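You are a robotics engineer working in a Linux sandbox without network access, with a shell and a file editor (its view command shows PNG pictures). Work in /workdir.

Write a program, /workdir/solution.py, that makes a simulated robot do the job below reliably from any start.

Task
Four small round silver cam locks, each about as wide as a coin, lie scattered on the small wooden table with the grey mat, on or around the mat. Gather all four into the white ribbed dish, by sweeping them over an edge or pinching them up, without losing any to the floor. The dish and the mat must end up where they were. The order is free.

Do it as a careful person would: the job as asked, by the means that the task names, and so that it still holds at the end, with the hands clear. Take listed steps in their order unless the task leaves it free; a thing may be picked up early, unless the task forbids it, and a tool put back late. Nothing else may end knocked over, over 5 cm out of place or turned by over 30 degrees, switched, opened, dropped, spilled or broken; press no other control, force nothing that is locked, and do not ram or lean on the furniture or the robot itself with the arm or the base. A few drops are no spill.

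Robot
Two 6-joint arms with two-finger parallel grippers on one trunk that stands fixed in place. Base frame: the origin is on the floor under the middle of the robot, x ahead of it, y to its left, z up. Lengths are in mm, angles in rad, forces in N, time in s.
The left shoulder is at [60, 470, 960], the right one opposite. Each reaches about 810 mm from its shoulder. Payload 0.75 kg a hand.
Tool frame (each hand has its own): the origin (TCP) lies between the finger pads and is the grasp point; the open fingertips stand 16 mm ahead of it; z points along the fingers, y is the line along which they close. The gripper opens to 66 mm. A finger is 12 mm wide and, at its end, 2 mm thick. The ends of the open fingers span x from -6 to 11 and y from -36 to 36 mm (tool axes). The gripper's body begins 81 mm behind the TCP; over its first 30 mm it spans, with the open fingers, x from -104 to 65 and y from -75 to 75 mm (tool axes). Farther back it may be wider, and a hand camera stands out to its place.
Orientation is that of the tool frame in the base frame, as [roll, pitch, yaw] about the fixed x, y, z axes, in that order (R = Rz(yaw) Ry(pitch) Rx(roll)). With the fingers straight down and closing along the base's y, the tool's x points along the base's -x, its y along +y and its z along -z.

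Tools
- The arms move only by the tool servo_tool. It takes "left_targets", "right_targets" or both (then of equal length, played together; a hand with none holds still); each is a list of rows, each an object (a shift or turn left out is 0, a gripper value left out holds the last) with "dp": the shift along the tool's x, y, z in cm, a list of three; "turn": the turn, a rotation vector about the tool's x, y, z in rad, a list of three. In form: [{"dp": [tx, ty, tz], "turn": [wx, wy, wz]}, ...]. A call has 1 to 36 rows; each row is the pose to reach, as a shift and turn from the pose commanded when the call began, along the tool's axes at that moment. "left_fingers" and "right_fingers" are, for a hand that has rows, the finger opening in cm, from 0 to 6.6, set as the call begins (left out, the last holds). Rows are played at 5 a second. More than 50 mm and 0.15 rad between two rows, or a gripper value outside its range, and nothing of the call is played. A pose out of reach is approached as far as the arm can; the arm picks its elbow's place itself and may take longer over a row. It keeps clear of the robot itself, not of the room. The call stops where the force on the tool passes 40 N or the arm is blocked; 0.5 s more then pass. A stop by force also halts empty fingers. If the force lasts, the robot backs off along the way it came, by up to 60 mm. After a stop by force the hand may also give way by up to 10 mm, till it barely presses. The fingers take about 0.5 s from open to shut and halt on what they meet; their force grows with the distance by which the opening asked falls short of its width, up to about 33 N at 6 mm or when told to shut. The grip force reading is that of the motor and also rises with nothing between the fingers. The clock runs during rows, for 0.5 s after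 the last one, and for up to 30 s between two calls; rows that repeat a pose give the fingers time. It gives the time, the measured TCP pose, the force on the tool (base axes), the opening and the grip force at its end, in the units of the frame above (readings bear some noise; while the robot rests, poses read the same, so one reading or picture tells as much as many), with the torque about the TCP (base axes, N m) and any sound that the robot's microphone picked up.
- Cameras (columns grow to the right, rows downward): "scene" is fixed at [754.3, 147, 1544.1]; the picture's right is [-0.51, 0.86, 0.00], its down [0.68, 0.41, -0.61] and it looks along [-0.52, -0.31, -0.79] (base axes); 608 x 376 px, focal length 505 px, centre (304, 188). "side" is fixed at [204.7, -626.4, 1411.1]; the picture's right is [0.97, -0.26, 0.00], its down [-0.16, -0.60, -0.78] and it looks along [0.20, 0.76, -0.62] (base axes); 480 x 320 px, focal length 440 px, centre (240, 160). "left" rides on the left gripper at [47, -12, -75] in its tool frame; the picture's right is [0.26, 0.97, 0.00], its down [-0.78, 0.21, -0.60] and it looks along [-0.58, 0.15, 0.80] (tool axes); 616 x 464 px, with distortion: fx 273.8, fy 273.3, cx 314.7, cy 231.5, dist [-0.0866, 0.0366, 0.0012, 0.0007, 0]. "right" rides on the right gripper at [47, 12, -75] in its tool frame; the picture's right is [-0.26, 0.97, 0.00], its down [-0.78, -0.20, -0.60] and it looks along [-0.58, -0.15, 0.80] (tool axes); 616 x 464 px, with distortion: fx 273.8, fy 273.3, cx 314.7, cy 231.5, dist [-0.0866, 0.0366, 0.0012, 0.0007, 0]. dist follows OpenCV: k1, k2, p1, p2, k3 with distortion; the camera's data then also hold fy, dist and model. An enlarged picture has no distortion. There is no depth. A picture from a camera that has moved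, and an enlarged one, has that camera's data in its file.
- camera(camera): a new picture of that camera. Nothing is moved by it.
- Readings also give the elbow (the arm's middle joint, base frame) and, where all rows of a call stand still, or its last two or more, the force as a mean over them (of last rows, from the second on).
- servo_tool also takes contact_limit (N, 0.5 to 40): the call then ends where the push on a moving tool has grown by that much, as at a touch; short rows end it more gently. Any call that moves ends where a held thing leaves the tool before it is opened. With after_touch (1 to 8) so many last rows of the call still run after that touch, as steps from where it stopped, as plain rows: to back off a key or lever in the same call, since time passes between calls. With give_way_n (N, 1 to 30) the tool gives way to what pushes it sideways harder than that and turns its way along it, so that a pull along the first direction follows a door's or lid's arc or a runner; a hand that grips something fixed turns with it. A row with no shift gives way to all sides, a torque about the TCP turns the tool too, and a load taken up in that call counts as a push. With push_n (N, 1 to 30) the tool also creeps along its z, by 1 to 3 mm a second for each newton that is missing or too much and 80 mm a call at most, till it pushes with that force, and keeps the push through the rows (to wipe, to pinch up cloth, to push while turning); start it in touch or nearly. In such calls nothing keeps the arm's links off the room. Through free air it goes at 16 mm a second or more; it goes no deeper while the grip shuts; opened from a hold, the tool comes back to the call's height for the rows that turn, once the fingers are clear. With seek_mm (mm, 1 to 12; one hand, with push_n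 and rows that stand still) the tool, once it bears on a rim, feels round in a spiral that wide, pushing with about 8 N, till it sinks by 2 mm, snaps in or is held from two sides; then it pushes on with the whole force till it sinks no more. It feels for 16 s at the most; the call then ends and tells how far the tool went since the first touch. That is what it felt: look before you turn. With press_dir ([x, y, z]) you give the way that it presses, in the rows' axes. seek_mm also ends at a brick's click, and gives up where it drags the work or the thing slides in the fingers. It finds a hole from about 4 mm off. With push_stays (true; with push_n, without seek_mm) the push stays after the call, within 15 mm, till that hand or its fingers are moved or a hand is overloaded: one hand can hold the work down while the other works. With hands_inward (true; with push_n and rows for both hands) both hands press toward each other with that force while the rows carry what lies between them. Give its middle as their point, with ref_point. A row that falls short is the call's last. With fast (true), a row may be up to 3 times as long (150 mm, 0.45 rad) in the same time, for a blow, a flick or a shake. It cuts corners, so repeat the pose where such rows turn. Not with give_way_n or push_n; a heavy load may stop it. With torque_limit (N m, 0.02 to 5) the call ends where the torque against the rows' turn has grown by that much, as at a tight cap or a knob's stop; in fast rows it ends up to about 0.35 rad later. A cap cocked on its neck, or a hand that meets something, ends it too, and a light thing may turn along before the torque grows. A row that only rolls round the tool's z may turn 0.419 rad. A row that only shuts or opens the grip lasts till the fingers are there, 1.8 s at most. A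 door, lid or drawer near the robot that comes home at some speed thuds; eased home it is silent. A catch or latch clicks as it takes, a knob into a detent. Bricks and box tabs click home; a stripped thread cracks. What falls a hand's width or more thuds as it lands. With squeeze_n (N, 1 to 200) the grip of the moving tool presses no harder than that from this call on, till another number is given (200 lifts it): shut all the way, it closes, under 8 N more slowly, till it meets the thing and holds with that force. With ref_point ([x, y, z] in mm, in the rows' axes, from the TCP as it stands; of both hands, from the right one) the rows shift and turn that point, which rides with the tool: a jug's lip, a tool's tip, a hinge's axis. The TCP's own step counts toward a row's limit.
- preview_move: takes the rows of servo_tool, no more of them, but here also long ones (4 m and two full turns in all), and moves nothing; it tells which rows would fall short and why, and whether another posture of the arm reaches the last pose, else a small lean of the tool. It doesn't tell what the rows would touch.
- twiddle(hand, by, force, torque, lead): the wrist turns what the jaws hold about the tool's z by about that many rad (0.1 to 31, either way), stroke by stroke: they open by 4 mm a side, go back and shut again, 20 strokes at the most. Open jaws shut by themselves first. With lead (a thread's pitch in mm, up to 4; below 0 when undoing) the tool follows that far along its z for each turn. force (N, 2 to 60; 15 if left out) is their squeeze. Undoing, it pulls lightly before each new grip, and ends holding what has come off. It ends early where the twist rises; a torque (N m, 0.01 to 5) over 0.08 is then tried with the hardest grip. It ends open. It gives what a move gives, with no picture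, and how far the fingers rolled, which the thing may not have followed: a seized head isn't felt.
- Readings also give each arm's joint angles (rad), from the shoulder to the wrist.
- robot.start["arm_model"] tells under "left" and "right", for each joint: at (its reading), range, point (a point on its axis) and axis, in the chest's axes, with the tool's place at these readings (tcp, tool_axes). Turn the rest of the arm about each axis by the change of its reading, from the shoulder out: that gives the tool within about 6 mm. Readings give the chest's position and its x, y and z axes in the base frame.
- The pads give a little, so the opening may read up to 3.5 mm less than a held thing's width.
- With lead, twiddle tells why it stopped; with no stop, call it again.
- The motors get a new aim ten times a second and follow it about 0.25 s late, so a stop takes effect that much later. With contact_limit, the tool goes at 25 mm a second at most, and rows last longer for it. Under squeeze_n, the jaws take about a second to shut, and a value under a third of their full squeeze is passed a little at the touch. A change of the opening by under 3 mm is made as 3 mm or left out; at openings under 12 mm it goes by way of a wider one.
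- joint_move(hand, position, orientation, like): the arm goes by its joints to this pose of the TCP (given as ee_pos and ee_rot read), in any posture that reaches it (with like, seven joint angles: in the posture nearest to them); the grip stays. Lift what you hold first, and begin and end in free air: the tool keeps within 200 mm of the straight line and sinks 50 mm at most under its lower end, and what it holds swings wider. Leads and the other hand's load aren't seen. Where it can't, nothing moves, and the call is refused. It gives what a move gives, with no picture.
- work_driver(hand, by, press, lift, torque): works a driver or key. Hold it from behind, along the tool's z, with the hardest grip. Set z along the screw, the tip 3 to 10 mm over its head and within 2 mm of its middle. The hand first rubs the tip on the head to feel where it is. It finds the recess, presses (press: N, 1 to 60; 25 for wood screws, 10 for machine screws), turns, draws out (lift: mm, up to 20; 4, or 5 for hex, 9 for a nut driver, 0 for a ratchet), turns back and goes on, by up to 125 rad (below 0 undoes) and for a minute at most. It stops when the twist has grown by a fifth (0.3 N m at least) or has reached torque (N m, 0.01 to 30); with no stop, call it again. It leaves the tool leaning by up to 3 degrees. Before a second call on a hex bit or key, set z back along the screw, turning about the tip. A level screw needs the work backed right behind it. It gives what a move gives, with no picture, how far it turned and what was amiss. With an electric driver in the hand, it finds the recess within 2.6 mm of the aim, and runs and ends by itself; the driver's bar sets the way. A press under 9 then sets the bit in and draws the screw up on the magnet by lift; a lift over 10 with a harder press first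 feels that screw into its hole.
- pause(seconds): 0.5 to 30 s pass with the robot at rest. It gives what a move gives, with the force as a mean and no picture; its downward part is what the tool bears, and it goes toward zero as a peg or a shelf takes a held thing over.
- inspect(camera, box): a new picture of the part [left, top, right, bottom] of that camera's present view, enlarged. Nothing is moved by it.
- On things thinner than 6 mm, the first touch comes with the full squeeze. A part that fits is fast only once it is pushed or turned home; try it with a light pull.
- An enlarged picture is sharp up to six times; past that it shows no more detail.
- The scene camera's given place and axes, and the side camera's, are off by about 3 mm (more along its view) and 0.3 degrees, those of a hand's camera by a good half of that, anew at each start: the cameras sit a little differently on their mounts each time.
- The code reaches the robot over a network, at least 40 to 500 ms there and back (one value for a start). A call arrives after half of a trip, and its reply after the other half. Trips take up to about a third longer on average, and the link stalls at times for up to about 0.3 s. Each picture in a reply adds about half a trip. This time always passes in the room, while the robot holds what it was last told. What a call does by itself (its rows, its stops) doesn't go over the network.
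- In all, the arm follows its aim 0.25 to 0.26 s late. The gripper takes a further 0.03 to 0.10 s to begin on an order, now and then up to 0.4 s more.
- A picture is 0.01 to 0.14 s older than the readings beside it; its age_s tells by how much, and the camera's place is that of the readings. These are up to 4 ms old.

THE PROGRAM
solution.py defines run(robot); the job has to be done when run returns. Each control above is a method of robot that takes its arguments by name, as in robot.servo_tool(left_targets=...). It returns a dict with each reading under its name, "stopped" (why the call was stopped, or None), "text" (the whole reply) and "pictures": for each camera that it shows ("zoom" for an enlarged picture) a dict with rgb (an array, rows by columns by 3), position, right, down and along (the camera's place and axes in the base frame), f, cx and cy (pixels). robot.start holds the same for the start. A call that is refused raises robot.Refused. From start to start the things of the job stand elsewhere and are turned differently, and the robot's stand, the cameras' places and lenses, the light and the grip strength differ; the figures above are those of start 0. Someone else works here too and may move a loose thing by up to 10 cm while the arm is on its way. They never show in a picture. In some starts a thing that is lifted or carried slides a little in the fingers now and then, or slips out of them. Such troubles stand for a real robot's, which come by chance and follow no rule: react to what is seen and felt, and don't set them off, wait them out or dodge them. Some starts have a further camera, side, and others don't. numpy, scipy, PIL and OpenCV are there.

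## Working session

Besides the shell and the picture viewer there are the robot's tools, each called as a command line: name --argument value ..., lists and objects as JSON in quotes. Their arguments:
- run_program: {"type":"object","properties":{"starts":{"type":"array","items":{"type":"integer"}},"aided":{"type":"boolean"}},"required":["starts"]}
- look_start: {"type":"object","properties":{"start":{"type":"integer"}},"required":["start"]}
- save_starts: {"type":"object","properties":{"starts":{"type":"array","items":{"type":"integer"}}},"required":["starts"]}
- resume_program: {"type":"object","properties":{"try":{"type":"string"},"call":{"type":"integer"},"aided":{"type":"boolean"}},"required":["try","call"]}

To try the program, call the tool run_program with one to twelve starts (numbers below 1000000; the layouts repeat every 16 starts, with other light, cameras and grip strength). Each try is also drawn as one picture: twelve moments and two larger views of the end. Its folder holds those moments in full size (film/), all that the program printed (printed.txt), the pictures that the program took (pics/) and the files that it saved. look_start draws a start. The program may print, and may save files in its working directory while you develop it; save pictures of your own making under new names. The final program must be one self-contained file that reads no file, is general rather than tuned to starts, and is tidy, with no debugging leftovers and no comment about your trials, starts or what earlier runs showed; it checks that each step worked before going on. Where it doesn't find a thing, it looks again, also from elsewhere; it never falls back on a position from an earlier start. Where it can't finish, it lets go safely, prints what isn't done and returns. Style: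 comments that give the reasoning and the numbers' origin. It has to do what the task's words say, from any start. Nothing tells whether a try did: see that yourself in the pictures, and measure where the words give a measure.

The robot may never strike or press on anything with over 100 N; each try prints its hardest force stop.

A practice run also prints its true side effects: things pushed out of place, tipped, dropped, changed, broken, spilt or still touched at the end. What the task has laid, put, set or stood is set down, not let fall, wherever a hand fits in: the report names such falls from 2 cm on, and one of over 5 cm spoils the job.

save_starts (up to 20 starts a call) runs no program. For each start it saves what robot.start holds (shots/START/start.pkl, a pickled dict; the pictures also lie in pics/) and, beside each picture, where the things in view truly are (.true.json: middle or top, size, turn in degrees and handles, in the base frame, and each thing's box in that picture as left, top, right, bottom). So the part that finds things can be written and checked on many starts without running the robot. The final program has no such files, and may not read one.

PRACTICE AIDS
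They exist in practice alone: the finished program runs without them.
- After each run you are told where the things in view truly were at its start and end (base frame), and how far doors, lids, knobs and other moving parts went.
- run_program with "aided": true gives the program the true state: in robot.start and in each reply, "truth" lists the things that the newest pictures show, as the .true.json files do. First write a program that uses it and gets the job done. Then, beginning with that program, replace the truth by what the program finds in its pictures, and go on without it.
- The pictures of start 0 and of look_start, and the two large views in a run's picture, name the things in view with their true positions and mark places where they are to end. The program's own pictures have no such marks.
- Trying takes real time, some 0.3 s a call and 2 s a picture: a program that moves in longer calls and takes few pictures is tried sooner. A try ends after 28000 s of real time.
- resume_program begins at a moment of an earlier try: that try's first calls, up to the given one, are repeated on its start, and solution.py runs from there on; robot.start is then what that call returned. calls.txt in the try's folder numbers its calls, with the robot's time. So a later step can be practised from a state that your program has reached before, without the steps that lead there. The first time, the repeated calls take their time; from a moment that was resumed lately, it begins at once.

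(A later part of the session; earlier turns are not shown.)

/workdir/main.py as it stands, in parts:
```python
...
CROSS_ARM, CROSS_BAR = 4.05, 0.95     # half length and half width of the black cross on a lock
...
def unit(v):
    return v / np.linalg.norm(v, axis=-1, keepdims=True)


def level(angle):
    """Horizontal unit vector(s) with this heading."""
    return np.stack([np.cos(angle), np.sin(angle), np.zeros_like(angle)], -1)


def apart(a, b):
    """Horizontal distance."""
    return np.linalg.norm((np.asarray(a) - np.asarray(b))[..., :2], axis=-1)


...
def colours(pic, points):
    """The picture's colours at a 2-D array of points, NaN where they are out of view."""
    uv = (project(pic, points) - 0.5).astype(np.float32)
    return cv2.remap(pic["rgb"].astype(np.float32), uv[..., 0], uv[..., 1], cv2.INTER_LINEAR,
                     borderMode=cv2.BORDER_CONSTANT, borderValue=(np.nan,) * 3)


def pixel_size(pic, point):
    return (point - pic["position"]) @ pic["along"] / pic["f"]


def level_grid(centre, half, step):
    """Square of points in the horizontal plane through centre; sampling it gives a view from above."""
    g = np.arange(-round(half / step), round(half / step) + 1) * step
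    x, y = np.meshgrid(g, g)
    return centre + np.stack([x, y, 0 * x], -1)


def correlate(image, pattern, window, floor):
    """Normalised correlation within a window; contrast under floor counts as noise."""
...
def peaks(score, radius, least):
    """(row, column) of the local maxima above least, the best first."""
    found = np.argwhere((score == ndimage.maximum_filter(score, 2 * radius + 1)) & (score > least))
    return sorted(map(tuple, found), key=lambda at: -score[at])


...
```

```bash
cd /workdir; cat > src/c_locks.py <<'E'

# ------------------------------------------------------------------------------------------- locks

def cross_shape(u, v, soft_u, soft_v, grow=0.0):
    """1 on the cross and 0 beside it, with edges as soft as the camera makes them."""
    def within(limit, at, soft):
        return 0.5 * (np.tanh((limit + grow - at) / soft) + np.tanh((limit + grow + at) / soft))
    bar_u, bar_v = within(CROSS_BAR, u, soft_u), within(CROSS_BAR, v, soft_v)
    return within(CROSS_ARM, u, soft_u) * bar_v + within(CROSS_ARM, v, soft_v) * bar_u - bar_u * bar_v


def turned(a, b, angle):
    return a * np.cos(angle) + b * np.sin(angle), b * np.cos(angle) - a * np.sin(angle)


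def find_crosses(pic, centre, half, scales=(1.0,)):
    """Black crosses near the horizontal plane through centre, as (match, point, heading)."""
    step = 0.5
    grid = level_grid(centre, half + 6, step)
    grey = np.log(colours(pic, grid).mean(-1) + 10)
    if not np.isfinite(grey).any():
        return []
    x, y, _ = level_grid(np.zeros(3), 5.5, step).transpose(2, 0, 1)
    soft = max(0.5, pixel_size(pic, centre))
    shapes = [(s, a) for s in scales for a in np.radians(np.arange(0, 90, 15))]
    patterns = [-cross_shape(*turned(x / s, y / s, a), soft, soft) for s, a in shapes]
    score = correlate(grey, patterns, np.hypot(x, y) < 5.4, 0.05)
    best = score.max(0)
    return [(best[at], grid[at], shapes[score[:, at[0], at[1]].argmax()][1]) for at in peaks(best, 20, 0.6)]


def fit_cross(pic, top, heading):
    """Where a cross is in space: its size across the line of sight gives the distance.

    Stretch and shear along the line of sight are left free, as they depend on the camera's
    uncertain lean. Returns the point and the share of the face's pattern that the cross explains.
    """
    for _ in range(2):
        sight = top - pic["position"]
        bearing = np.arctan2(sight[1], sight[0])
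        away, across = level(bearing), level(bearing + np.pi / 2)
        stretch = 1 / max(abs(unit(sight)[2]), 0.15)
        size = pixel_size(pic, top)
        grid = level_grid(top, 5.3, 0.15)
        grey = colours(pic, grid).mean(-1)
        use = (apart(grid, top) < 5.2) & np.isfinite(grey)
        if use.sum() < 1000:
            return top, 0.0
        a, b, grey = (grid[use] - top) @ away, (grid[use] - top) @ across, grey[use]

        def misfit(m):
            da, db, wide, long, shear, turn, soft, grow = m
            u, v = turned((a - da - shear * (b - db)) / long, (b - db) / wide, turn)
            soft_u = soft * np.hypot(stretch * np.cos(turn), np.sin(turn))
            soft_v = soft * np.hypot(stretch * np.sin(turn), np.cos(turn))
            terms = np.column_stack([cross_shape(u, v, soft_u, soft_v, grow), a, b, np.ones_like(a)])
            return terms @ np.linalg.solve(terms.T @ terms + 1e-6 * np.eye(4), terms.T @ grey) - grey

        fit = least_squares(misfit, [0, 0, 1, 1, 0, heading - bearing, size + 0.1, 0], max_nfev=25,
                            bounds=([-2, -2, 0.75, 0.6, -0.5, -9, 0.03, -0.4], [2, 2, 1.3, 1.5, 0.5, 9, 3, 0.4]))
        top = pic["position"] + (sight + fit.x[0] * away + fit.x[1] * across) / fit.x[2]
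        heading = fit.x[5] + bearing
    return top, 1 - np.mean(fit.fun ** 2) / (np.var(grey) + 1e-6)

E
cat src/[a-y]_*.py > main.py
cat > t2.py <<'E'
import pickle,time
from main import *
np.set_printoptions(suppress=True,linewidth=200,precision=1)
E=[]
for h,raw,pic,lk,dish in pickle.load(open('v/pnp.pkl','rb')):
    if len(lk)<4: continue
    for l in lk:
        t=time.time(); c=find_crosses(pic,l,25,(.92,1,1.08))
        if not c: print('none'); continue
        p,q=fit_cross(pic,c[0][1],c[0][2]); d=np.linalg.norm(l-pic['position']); el=np.degrees(np.arcsin((pic['position']-l)[2]/d))
        E.append((d,el,c[0][0],q,100*(np.linalg.norm(p-pic['position'])/d-1),len(c),time.time()-t))
E=np.array(sorted(E)); np.set_printoptions(precision=2); print(E[::2]); print(E.mean(0),E.std(0))
E
python3 t2.py
```

```text
[[116.44  64.54   0.95   1.    -0.29   1.     0.04]
 [121.47  61.87   0.95   1.     0.1    1.     0.05]
 [150.59  68.49   0.96   0.99   0.48   1.     0.05]
 [151.58  53.32   0.97   0.99  -2.62   1.     0.04]
 [156.37  52.12   0.97   0.99  -1.55   1.     0.05]
 [161.09  40.74   0.96   0.98  -0.33   1.     0.04]
 [165.18  39.53   0.96   0.98  -0.1    1.     0.04]
 [167.63  39.72   0.97   0.99  -3.06   1.     0.05]
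 [168.51  39.61   0.96   0.98   0.19   1.     0.05]
 [170.64  64.84   0.96   0.99  -1.04   1.     0.05]
 [177.11  65.63   0.96   0.99  -1.42   1.     0.05]
 [182.17  55.69   0.97   0.99  -1.32   1.     0.05]
 [183.29  48.42   0.97   0.99  -0.41   1.     0.04]
 [188.52  48.     0.97   0.99  -4.53   1.     0.05]
 [191.19  71.31   0.96   0.99  -0.81   1.     0.04]
 [192.56  70.79   0.96   0.99  -1.69   1.     0.04]
 [192.98  59.83   0.95   0.98  -1.85   1.     0.05]
 [195.11  46.11   0.95   0.98  -3.06   1.     0.05]
 [195.78  45.69   0.96   0.97  -0.06   1.     0.05]
 [204.33  36.51   0.94   0.97  -1.42   1.     0.05]
 [206.63  64.17   0.95   0.97  -6.28   1.     0.05]
 [207.1   36.32   0.96   0.97  -0.85   1.     0.04]
 [208.22  53.72   0.96   0.99  -1.14   1.     0.05]
 [208.53  36.29   0.96   0.98  -2.34   2.     0.05]
 [209.97  62.77   0.95   0.99  -3.12   1.     0.05]
 [210.43  42.     0.95   0.98   2.75   1.     0.05]
 [211.22  41.81   0.91   0.96   1.4    1.     0.05]
 [212.3   46.68   0.96   0.98   0.82   1.     0.05]
 [216.51  29.05   0.94   0.94   7.     1.     0.06]
 [217.56  59.11   0.95   0.97  -4.     1.     0.05]
 [220.88  42.94   0.92   0.95  -6.26   1.     0.05]
 [224.51  55.93   0.95   0.97  -3.38   1.     0.05]
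 [226.74  53.32   0.95   0.98  -1.01   1.     0.05]
 [227.26  53.09   0.94   0.98  -1.89   1.     0.05]
 [228.11  52.81   0.97   0.99  -0.1    2.     0.05]
 [230.78  40.69   0.94   0.97  -2.59   1.     0.05]
 [237.22  35.31   0.95   0.97   0.15   1.     0.05]
 [241.46  43.7    0.91   0.96  -5.35   1.     0.05]
 [241.64  35.44   0.95   0.96   5.38   1.     0.05]
 [242.05  43.9    0.93   0.97   4.26   1.     0.05]
 [249.57  48.18   0.93   0.96   0.44   1.     0.05]
 [252.64  47.65   0.9    0.95   1.97   1.     0.05]
 [258.36  59.26   0.95   0.97  -2.31   1.     0.05]
 [260.35  45.82   0.93   0.96  -5.69   1.     0.05]
 [262.63  28.03   0.9    0.93   4.33   1.     0.07]
 [263.68  37.72   0.94   0.97  -2.74   1.     0.06]
 [269.6   42.2    0.94   0.96  -3.94   1.     0.05]
 [271.09  74.42   0.94   0.98  -0.81   1.     0.05]
 [274.2   71.75   0.95   0.98  -4.16   1.     0.05]
 [290.2   49.92   0.93   0.97  -2.86   1.     0.05]
 [294.68  61.22   0.94   0.97  -2.45   1.     0.05]
 [298.62  60.98   0.95   0.98   0.18   1.     0.05]
 [303.33  59.15   0.95   0.98   2.4    1.     0.05]
 [304.99  57.03   0.85   0.85  -9.41   1.     0.06]
 [333.36  50.14   0.93   0.94  -5.2    1.     0.05]
 [335.12  51.19   0.94   0.98   4.25   1.     0.05]]
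[222.44  50.06   0.95   0.97  -0.8    1.04   0.05] [49.23 11.29  0.02  0.02  3.06  0.21  0.01]
```

```bash
cd /workdir && ls && cat build.sh && cat src/a_head.py && cat src/b_vision.py && cat src/c_locks.py
```

```text
an1.py
an2.py
an3.py
an4.py
an5.py
build.sh
kin.py
main.py
mont.py
pics
runs
shots
solution.py
src
start0
summ.py
t1.py
t2.py
v
vis.py
#!/bin/bash
# build.sh [dbg]: concatenates src into main.py, and into solution.py (with the logging wrapper if asked)
cd /workdir; cat src/[a-y]_*.py > main.py
if [ -n "$1" ]; then cat main.py $@ > solution.py; else cp main.py solution.py; fi
"""Pinch up the four cam locks one by one and set them down in the ribbed dish.

The fixed cameras tell where things lie. The arms read their own pose only to some millimetres and
degrees, so each pinch and each set-down is aimed anew with the hand's camera, whose error is the
fingers' error and cancels out. Lengths are in mm, angles in rad.
"""
import cv2
import numpy as np
from scipy import ndimage
from scipy.optimize import least_squares
from scipy.spatial.transform import Rotation

UP = np.array([0.0, 0.0, 1.0])

# The things of the job, measured in enlarged pictures.
LOCKS = 4
LOCK_RADIUS, LOCK_HEIGHT = 7.5, 12.0
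CROSS_ARM, CROSS_BAR = 4.05, 0.95     # half length and half width of the black cross on a lock
MAT_THICKNESS = 8.0
RIM_RADIUS, RIM_TUBE = 42.5, 2.2      # the rim is a round bead; a dish's place is the bead's middle
RIM_HEIGHT = 44.0                     # bead above the table
DISH_DEPTH = 39.0                     # bead above the dish's floor
DISH_INSIDE, DISH_FOOT = 38.5, 41.5   # radius of the wall inside, and outside at the foot


def unit(v):
    return v / np.linalg.norm(v, axis=-1, keepdims=True)


def level(angle):
    """Horizontal unit vector(s) with this heading."""
    return np.stack([np.cos(angle), np.sin(angle), np.zeros_like(angle)], -1)


def apart(a, b):
    """Horizontal distance."""
    return np.linalg.norm((np.asarray(a) - np.asarray(b))[..., :2], axis=-1)


# ---------------------------------------------------------------------------------------- pictures

def project(pic, points):
    """Pixels of base-frame points; what lies behind or far beside the camera falls off the picture."""
    d = np.asarray(points, float) - pic["position"]
    depth = np.maximum(d @ pic["along"], 1e-3)
    x, y = np.clip(d @ pic["right"] / depth, -3, 3), np.clip(d @ pic["down"] / depth, -3, 3)
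    if "dist" in pic:
        k1, k2, p1, p2, k3 = pic["dist"]
        r = x * x + y * y
        g = 1 + r * (k1 + r * (k2 + r * k3))
        x, y = (x * g + 2 * p1 * x * y + p2 * (r + 2 * x * x),
                y * g + p1 * (r + 2 * y * y) + 2 * p2 * x * y)
    return np.stack([pic["cx"] + pic["f"] * x, pic["cy"] + pic.get("fy", pic["f"]) * y], -1)


def colours(pic, points):
    """The picture's colours at a 2-D array of points, NaN where they are out of view."""
    uv = (project(pic, points) - 0.5).astype(np.float32)
    return cv2.remap(pic["rgb"].astype(np.float32), uv[..., 0], uv[..., 1], cv2.INTER_LINEAR,
                     borderMode=cv2.BORDER_CONSTANT, borderValue=(np.nan,) * 3)


def pixel_size(pic, point):
    return (point - pic["position"]) @ pic["along"] / pic["f"]


def level_grid(centre, half, step):
    """Square of points in the horizontal plane through centre; sampling it gives a view from above."""
    g = np.arange(-round(half / step), round(half / step) + 1) * step
    x, y = np.meshgrid(g, g)
    return centre + np.stack([x, y, 0 * x], -1)


def correlate(image, pattern, window, floor):
    """Normalised correlation within a window; contrast under floor counts as noise."""
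    def spread(a, kernel):
        return cv2.filter2D(a, -1, kernel.astype(np.float32), borderType=cv2.BORDER_CONSTANT)
    seen = np.isfinite(image)
    image = np.where(seen, image - np.mean(image[seen]), 0).astype(np.float32)
    window = window / window.sum()
    variance = np.maximum(spread(image ** 2, window) - spread(image, window) ** 2, 0)
    scores = []
    for p in pattern:
        p = p - (p * window).sum()
        scores.append(spread(image, p * window / np.sqrt((p * p * window).sum())))
    whole = spread(seen.astype(np.float32), window) > 0.999
    return np.array(scores) / np.sqrt(variance + floor ** 2) * whole


def peaks(score, radius, least):
    """(row, column) of the local maxima above least, the best first."""
    found = np.argwhere((score == ndimage.maximum_filter(score, 2 * radius + 1)) & (score > least))
    return sorted(map(tuple, found), key=lambda at: -score[at])


def is_wood(rgb):
    """Wood has half as much blue as red; mat, dish and floor keep over 0.75 under any colour cast."""
    return (rgb[..., 2] < 0.70 * rgb[..., 0]) & (rgb[..., 1] > 0.58 * rgb[..., 0]) & (rgb[..., 0] > 45)


# -------------------------------------------------------------------------------------------- dish

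def dish_edges(pic, centre):
    """The dish's three clear edges: points on them, and normals toward their darker side.

    They are the far rim against the table, the near rim against the inside, and the near foot.
    """
    out = level(np.linspace(0, 2 * np.pi, 72, endpoint=False))
    points, normals = [], []
    for radius, drop, tube, side, facing in ((RIM_RADIUS, 0, RIM_TUBE, 1, -1),
                                             (RIM_RADIUS, 0, RIM_TUBE, -1, 1),
                                             (DISH_FOOT - RIM_TUBE, RIM_HEIGHT - 4, RIM_TUBE, 1, 1)):
        ring = centre + radius * out - drop * UP
        view = unit(pic["position"] - ring)
        normal = side * unit(np.cross(np.cross(UP, out), view))
        use = facing * (view * out).sum(1) > (0.15 if drop else -0.1 if facing < 0 else 0.0)
        points.append((ring + tube * normal)[use])
        normals.append(normal[use])
    return np.vstack(points), np.vstack(normals)


def fit_dish(pic, centre):
    """Pull the dish's outline onto the picture's edges; its known size gives the distance.

    Returns the centre and the share of the outline that lies on an edge.
    """
    size = pixel_size(pic, centre)
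    step = max(0.25, size / 2)
    for reach in (9, 6, 4, 2.5, 2.5):
        points, normals = dish_edges(pic, centre)
        offsets = np.arange(-reach - 2 * step, reach + 2.5 * step, step)
        rgb = colours(pic, points[:, None] + offsets[:, None] * normals[:, None])
        white = np.log(rgb[..., 2] + 10)                    # blue parts white from wood best
        fall = np.nan_to_num(white[:, :-4] - white[:, 4:])
        finger = rgb[..., 0] < 0.3 * np.nanmedian(rgb[..., 0]) if np.isfinite(rgb).any() else True
        fall *= ~(finger[:, 4:] | finger[:, :-4])
        best = fall.argmax(1)
        use = fall.max(1) > 0.1
        if use.sum() < 15:
            return centre, 0.0
        near = np.maximum(fall - 0.6 * fall.max(1, keepdims=True), 0)
        near *= abs(np.arange(fall.shape[1]) - best[:, None]) <= 3
        shift = ((near * offsets[2:-2]).sum(1) / np.maximum(near.sum(1), 1e-9))[use]
        fit = least_squares(lambda m: np.r_[normals[use] @ m - shift, 0.002 * m], np.zeros(3),
                            loss="cauchy", f_scale=max(reach / 4, 0.6))
        centre = centre + fit.x
    return centre, np.sum(abs(fit.fun[:-3]) < max(0.8, 0.6 * size)) / len(points)


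def dish_guesses(pic, around, half, heights):
    """Places where a white ring of the rim's size shows at one of these heights, the best first."""
    step = 2.0
    r = apart(level_grid(np.zeros(3), 54, step), np.zeros(3))
    ring = np.exp(-0.5 * ((r - RIM_RADIUS) / 2.5) ** 2)
    guesses = []
    for z in heights:
        grid = level_grid(np.array([around[0], around[1], z]), half + 54, step)
        white = np.log(colours(pic, grid)[..., 2] + 20)
        if np.isfinite(white).any():
            white[np.isnan(white)] = np.nanmedian(white)
            score = correlate(white, [ring], abs(r - RIM_RADIUS) < 10, 0.05)[0]
            guesses += [(score[at], grid[at]) for at in peaks(score, 15, 0.12)[:3]]
    return [place for _, place in sorted(guesses, key=lambda g: -g[0])]


def find_dish(pic, around, half, heights):
    """The best fitting dish in this picture, as (centre, share of outline seen)."""
    best = (None, 0.0)
    for guess in dish_guesses(pic, around, half, heights)[:8]:
        centre, share = fit_dish(pic, guess)
        if share > best[1] and min(heights) - 30 < centre[2] < max(heights) + 30:
            best = (centre, share)
    return best


# ------------------------------------------------------------------------------------------- locks

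def cross_shape(u, v, soft_u, soft_v, grow=0.0):
    """1 on the cross and 0 beside it, with edges as soft as the camera makes them."""
    def within(limit, at, soft):
        return 0.5 * (np.tanh((limit + grow - at) / soft) + np.tanh((limit + grow + at) / soft))
    bar_u, bar_v = within(CROSS_BAR, u, soft_u), within(CROSS_BAR, v, soft_v)
    return within(CROSS_ARM, u, soft_u) * bar_v + within(CROSS_ARM, v, soft_v) * bar_u - bar_u * bar_v


def turned(a, b, angle):
    return a * np.cos(angle) + b * np.sin(angle), b * np.cos(angle) - a * np.sin(angle)


def find_crosses(pic, centre, half, scales=(1.0,)):
    """Black crosses near the horizontal plane through centre, as (match, point, heading)."""
    step = 0.5
    grid = level_grid(centre, half + 6, step)
    grey = np.log(colours(pic, grid).mean(-1) + 10)
    if not np.isfinite(grey).any():
        return []
    x, y, _ = level_grid(np.zeros(3), 5.5, step).transpose(2, 0, 1)
    soft = max(0.5, pixel_size(pic, centre))
    shapes = [(s, a) for s in scales for a in np.radians(np.arange(0, 90, 15))]
    patterns = [-cross_shape(*turned(x / s, y / s, a), soft, soft) for s, a in shapes]
    score = correlate(grey, patterns, np.hypot(x, y) < 5.4, 0.05)
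    best = score.max(0)
    return [(best[at], grid[at], shapes[score[:, at[0], at[1]].argmax()][1]) for at in peaks(best, 20, 0.6)]


def fit_cross(pic, top, heading):
    """Where a cross is in space: its size across the line of sight gives the distance.

    Stretch and shear along the line of sight are left free, as they depend on the camera's
    uncertain lean. Returns the point and the share of the face's pattern that the cross explains.
    """
    for _ in range(2):
        sight = top - pic["position"]
        bearing = np.arctan2(sight[1], sight[0])
        away, across = level(bearing), level(bearing + np.pi / 2)
        stretch = 1 / max(abs(unit(sight)[2]), 0.15)
        size = pixel_size(pic, top)
        grid = level_grid(top, 5.3, 0.15)
        grey = colours(pic, grid).mean(-1)
        use = (apart(grid, top) < 5.2) & np.isfinite(grey)
        if use.sum() < 1000:
            return top, 0.0
        a, b, grey = (grid[use] - top) @ away, (grid[use] - top) @ across, grey[use]

        def misfit(m):
            da, db, wide, long, shear, turn, soft, grow = m
            u, v = turned((a - da - shear * (b - db)) / long, (b - db) / wide, turn)
            soft_u = soft * np.hypot(stretch * np.cos(turn), np.sin(turn))
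            soft_v = soft * np.hypot(stretch * np.sin(turn), np.cos(turn))
            terms = np.column_stack([cross_shape(u, v, soft_u, soft_v, grow), a, b, np.ones_like(a)])
            return terms @ np.linalg.solve(terms.T @ terms + 1e-6 * np.eye(4), terms.T @ grey) - grey

        fit = least_squares(misfit, [0, 0, 1, 1, 0, heading - bearing, size + 0.1, 0], max_nfev=25,
                            bounds=([-2, -2, 0.75, 0.6, -0.5, -9, 0.03, -0.4], [2, 2, 1.3, 1.5, 0.5, 9, 3, 0.4]))
        top = pic["position"] + (sight + fit.x[0] * away + fit.x[1] * across) / fit.x[2]
        heading = fit.x[5] + bearing
    return top, 1 - np.mean(fit.fun ** 2) / (np.var(grey) + 1e-6)
```

```bash
cd /workdir && cat kin.py && cat solution.py && cat an1.py && cat an2.py && cat t1.py t2.py && ls runs runs/*
```

```text
import numpy as np
from scipy.spatial.transform import Rotation as Rot
J=[0,1,3,4,5,6]
def pose(r,h): return np.array(r[h+'_ee_pos']), Rot.from_euler('xyz',r[h+'_ee_rot']).as_matrix()
class Kin:
    def __init__(s,start,h):
        m=start['arm_model'][h]; s.at=np.array(m['at'])[J]; s.pt=np.array(m['point'])[J]; s.ax=np.array(m['axis'])[J]
        s.ax/=np.linalg.norm(s.ax,axis=1)[:,None]
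        s.tcp=np.array(m['tcp']); s.R=Rot.from_matrix(np.array(m['tool_axes']).T).as_matrix(); s.c=np.array([0,0,960.])
    def fk(s,q):
        p,R=s.tcp.copy(),s.R.copy()
        for j in range(5,-1,-1):
            M=Rot.from_rotvec(s.ax[j]*(q[j]-s.at[j])).as_matrix(); p=s.pt[j]+M@(p-s.pt[j]); R=M@R
        return p+s.c,R
    def jac(s,q):
        p,R=s.fk(q); Jm=np.zeros((6,6))
        for j in range(6):
            q2=q.copy(); q2[j]+=1e-5; p2,R2=s.fk(q2); Jm[:3,j]=(p2-p)/1e-5; Jm[3:,j]=Rot.from_matrix(R2@R.T).as_rotvec()/1e-5
        return Jm
    def ik(s,p,R,q):
        q=np.array(q,float)
        for _ in range(30):
            p1,R1=s.fk(q); e=np.r_[p-p1,Rot.from_matrix(R@R1.T).as_rotvec()]
            dq=np.linalg.solve(s.jac(q),e); q+=dq*min(1,.2/max(1e-9,abs(dq).max()))
            if abs(dq).max()<1e-6: break
        return q
import numpy as np, pickle, time
from scipy.spatial.transform import Rotation as Rot
LOG=[]
def pose(r,h): return np.array(r[h+'_ee_pos']), Rot.from_euler('xyz',r[h+'_ee_rot']).as_matrix()
def run(robot):
    cmd={h:pose(robot.start,h) for h in('left','right')}
    LOG.append(('start',None,None,robot.start))
    def move(tag,h,p,R,fing=None,step=20,hold=2,**kw):
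        p0,R0=cmd[h]
        dp=R0.T@(np.array(p)-p0); w=Rot.from_matrix(R0.T@R).as_rotvec()
        n=int(max(1,np.ceil(np.linalg.norm(dp)/step),np.ceil(np.linalg.norm(w)/0.1)))
        rows=[{'dp':list(dp*k/n/10),'turn':list(w*k/n)} for k in range(1,n+1)]
        rows+=rows[-1:]*hold
        a={h+'_targets':rows}
        if fing is not None: a[h+'_fingers']=fing
        r=robot.servo_tool(**a,**kw)
        cmd[h]=(np.array(p,float),R)
        LOG.append((tag,h,cmd[h],r)); print(tag,[l for l in r['text'].split('\n') if 'short' in l or 'stop' in l])
        return r
    def zoom(cam,P,half):
        c=robot.start['pictures'][cam]; d=np.array(P)-c['position']
        u=c['cx']+c['f']*d@c['right']/(d@c['along']); v=c['cy']+c['f']*d@c['down']/(d@c['along'])
        H,W=c['rgb'].shape[:2]
        box=[int(max(0,u-half)),int(max(0,v-half*.62)),int(min(W,u+half)),int(min(H,v+half*.62))]
        LOG.append(('zoom',None,None,robot.inspect(camera=cam,box=box)))
    h='right'
    p,R=cmd[h]; move('park',h,[60+150,-470+330,1130],R)
    h='left'; cam=robot.start['pictures']['scene']['position']
    P=np.array([470,20,880.]); v=P-cam; v/=np.linalg.norm(v)
    z=np.array([0,0,-1.]); z-=v*(z@v); z/=np.linalg.norm(z)
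    R=np.column_stack([v,np.cross(z,v),z])
    move('a',h,P+[0,0,60],R,fing=1.5)
    move('a',h,P,R,fing=1.5); zoom('scene',P-35*z,75); LOG.append(('pic',h,None,robot.camera(camera=h)))
    move('a',h,P,R,fing=0.0); zoom('scene',P-35*z,75); LOG.append(('pic',h,None,robot.camera(camera=h)))
    move('a',h,P,R,fing=3.6); zoom('scene',P-35*z,75); LOG.append(('pic',h,None,robot.camera(camera=h)))
    LOG.append(('zoom',h,None,robot.inspect(camera=h,box=[220,120,420,270])))
    R=R@Rot.from_rotvec([0,0,-np.pi/2]).as_matrix()
    move('b',h,P,R,fing=1.5); zoom('scene',P-35*z,75);  zoom('scene',P-80*z,140)
    pickle.dump(LOG,open('log.pkl','wb'))
import pickle,sys,numpy as np
from kin import *
np.set_printoptions(suppress=True,linewidth=200)
L=pickle.load(open(sys.argv[1]+'/log.pkl','rb'))
K={h:Kin(L[0][3],h) for h in('left','right')}
for tag,h,c,r in L[1:]:
    if h is None or h+'_ee_pos' not in r: continue
    k=K[h]; q=np.array(r[h+'_joint angles'])[J]; p,R=pose(r,h)
    qc=k.ik(c[0],c[1],q); qm=k.ik(p,R,q)
    e=p-c[0]; az=np.arctan2(p[1]-k.pt[0][1],p[0]-60); d=np.array([np.cos(az),np.sin(az),0]); t=np.array([-d[1],d[0],0]); B=np.array([d,t,[0,0,1]])
    print('%-6s t=%5.1f'%(tag,r['clock']),'z %.1f'%p[2],'e rtz',np.round(B@e,1),'q',np.round(qm[[0,1,2,4]],3),'dq mrad',np.round((qm-qc)*1e3).astype(int),'fkerr',np.round(np.linalg.norm(k.fk(q)[0]-p),1),'F',np.round(B@r[h+'_force'],1),r['stopped'] or '')
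import pickle,sys,numpy as np,cv2
from vis import *
from kin import *
from scipy.optimize import least_squares
np.set_printoptions(suppress=True,linewidth=200)
for run in sys.argv[1:]:
  L=pickle.load(open(run+'/log.pkl','rb')); print(run)
  for tag,h,c,r in L:
    if tag!='pic':
        last=r; continue
    pic=r['pictures'][h]; locks=np.array([o['centre'] for o in L[0][3]['truth'] if o['name']=='cam lock'])+[0,0,6]
    obs=[]
    for l in locks:
        b=best_cross(pic,l,32,800)
        if b[0]>.75: obs.append((l,project(pic,b[1]),b[0],b[1]-l))
    if len(obs)<3: print(h,'few',[(round(o[2],2),np.round(o[3],1)) for o in obs]); continue
    p,R=pose(last,h)
    def moved(x):
        M=Rot.from_rotvec(x[3:]).as_matrix(); q=dict(pic); q['position']=p+x[:3]+M@(pic['position']-p)
        for k in('right','down','along'): q[k]=M@pic[k]
        return q
    f=lambda x:np.r_[np.concatenate([project(moved(x),o[0])-o[1] for o in obs]),x[:3]*.002]
    s=least_squares(f,np.zeros(6),x_scale=[1,1,1,.01,.01,.01])
    az=np.arctan2(p[1]-(470 if h=='left' else -470),p[0]-60); d=np.array([np.cos(az),np.sin(az),0]); B=np.array([d,[-d[1],d[0],0],[0,0,1]])
    print(h,len(obs),'rms %.2f'%np.sqrt(np.mean(s.fun**2)),'dp rtz',np.round(B@s.x[:3],1),'rot rtz',np.round(np.degrees(B@s.x[3:]),1),'q',np.array(last[h+'_joint angles'])[J], np.round([o[2] for o in obs],2))
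import pickle,glob,json,time,warnings
from main import *
np.set_printoptions(suppress=True,linewidth=200,precision=1)
for s in sorted(int(d.split('/')[1]) for d in glob.glob('shots/*')):
    r=pickle.load(open(f'shots/{s}/start.pkl','rb'))
    T=json.load(open(f'shots/{s}/pics/000_scene.true.json'))['things']; D=np.array([o['centre'] for o in T if o['name']=='ramekin'][0])+[0,0,21]
    o=f'{s:4d}'
    for cam in('scene','side','right'):
        t=time.time(); c,sh=find_dish(r['pictures'][cam],[500,0],400,np.arange(660,1000,30))
        o+=' | %s %.2f %s %.1fs'%(cam,sh,None if c is None else c-D,time.time()-t)
    print(o)
import pickle,time
from main import *
np.set_printoptions(suppress=True,linewidth=200,precision=1)
E=[]
for h,raw,pic,lk,dish in pickle.load(open('v/pnp.pkl','rb')):
    if len(lk)<4: continue
    for l in lk:
        t=time.time(); c=find_crosses(pic,l,25,(.92,1,1.08))
        if not c: print('none'); continue
        p,q=fit_cross(pic,c[0][1],c[0][2]); d=np.linalg.norm(l-pic['position']); el=np.degrees(np.arcsin((pic['position']-l)[2]/d))
        E.append((d,el,c[0][0],q,100*(np.linalg.norm(p-pic['position'])/d-1),len(c),time.time()-t))
E=np.array(sorted(E)); np.set_printoptions(precision=2); print(E[::2]); print(E.mean(0),E.std(0))
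runs:
002_start13
003_start13
004_start13
004_start17
004_start35
005_start2

runs/002_start13:
calls.txt
film
film.png
log.pkl
pics
printed.txt
solution.py

runs/003_start13:
calls.txt
film
film.png
log.pkl
pics
printed.txt
solution.py

runs/004_start13:
calls.txt
film
film.png
log.pkl
pics
printed.txt
solution.py

runs/004_start17:
calls.txt
film
film.png
log.pkl
pics
printed.txt
solution.py

runs/004_start35:
calls.txt
film
film.png
log.pkl
pics
printed.txt
solution.py

runs/005_start2:
calls.txt
film
film.png
log.pkl
pics
printed.txt
solution.py
```

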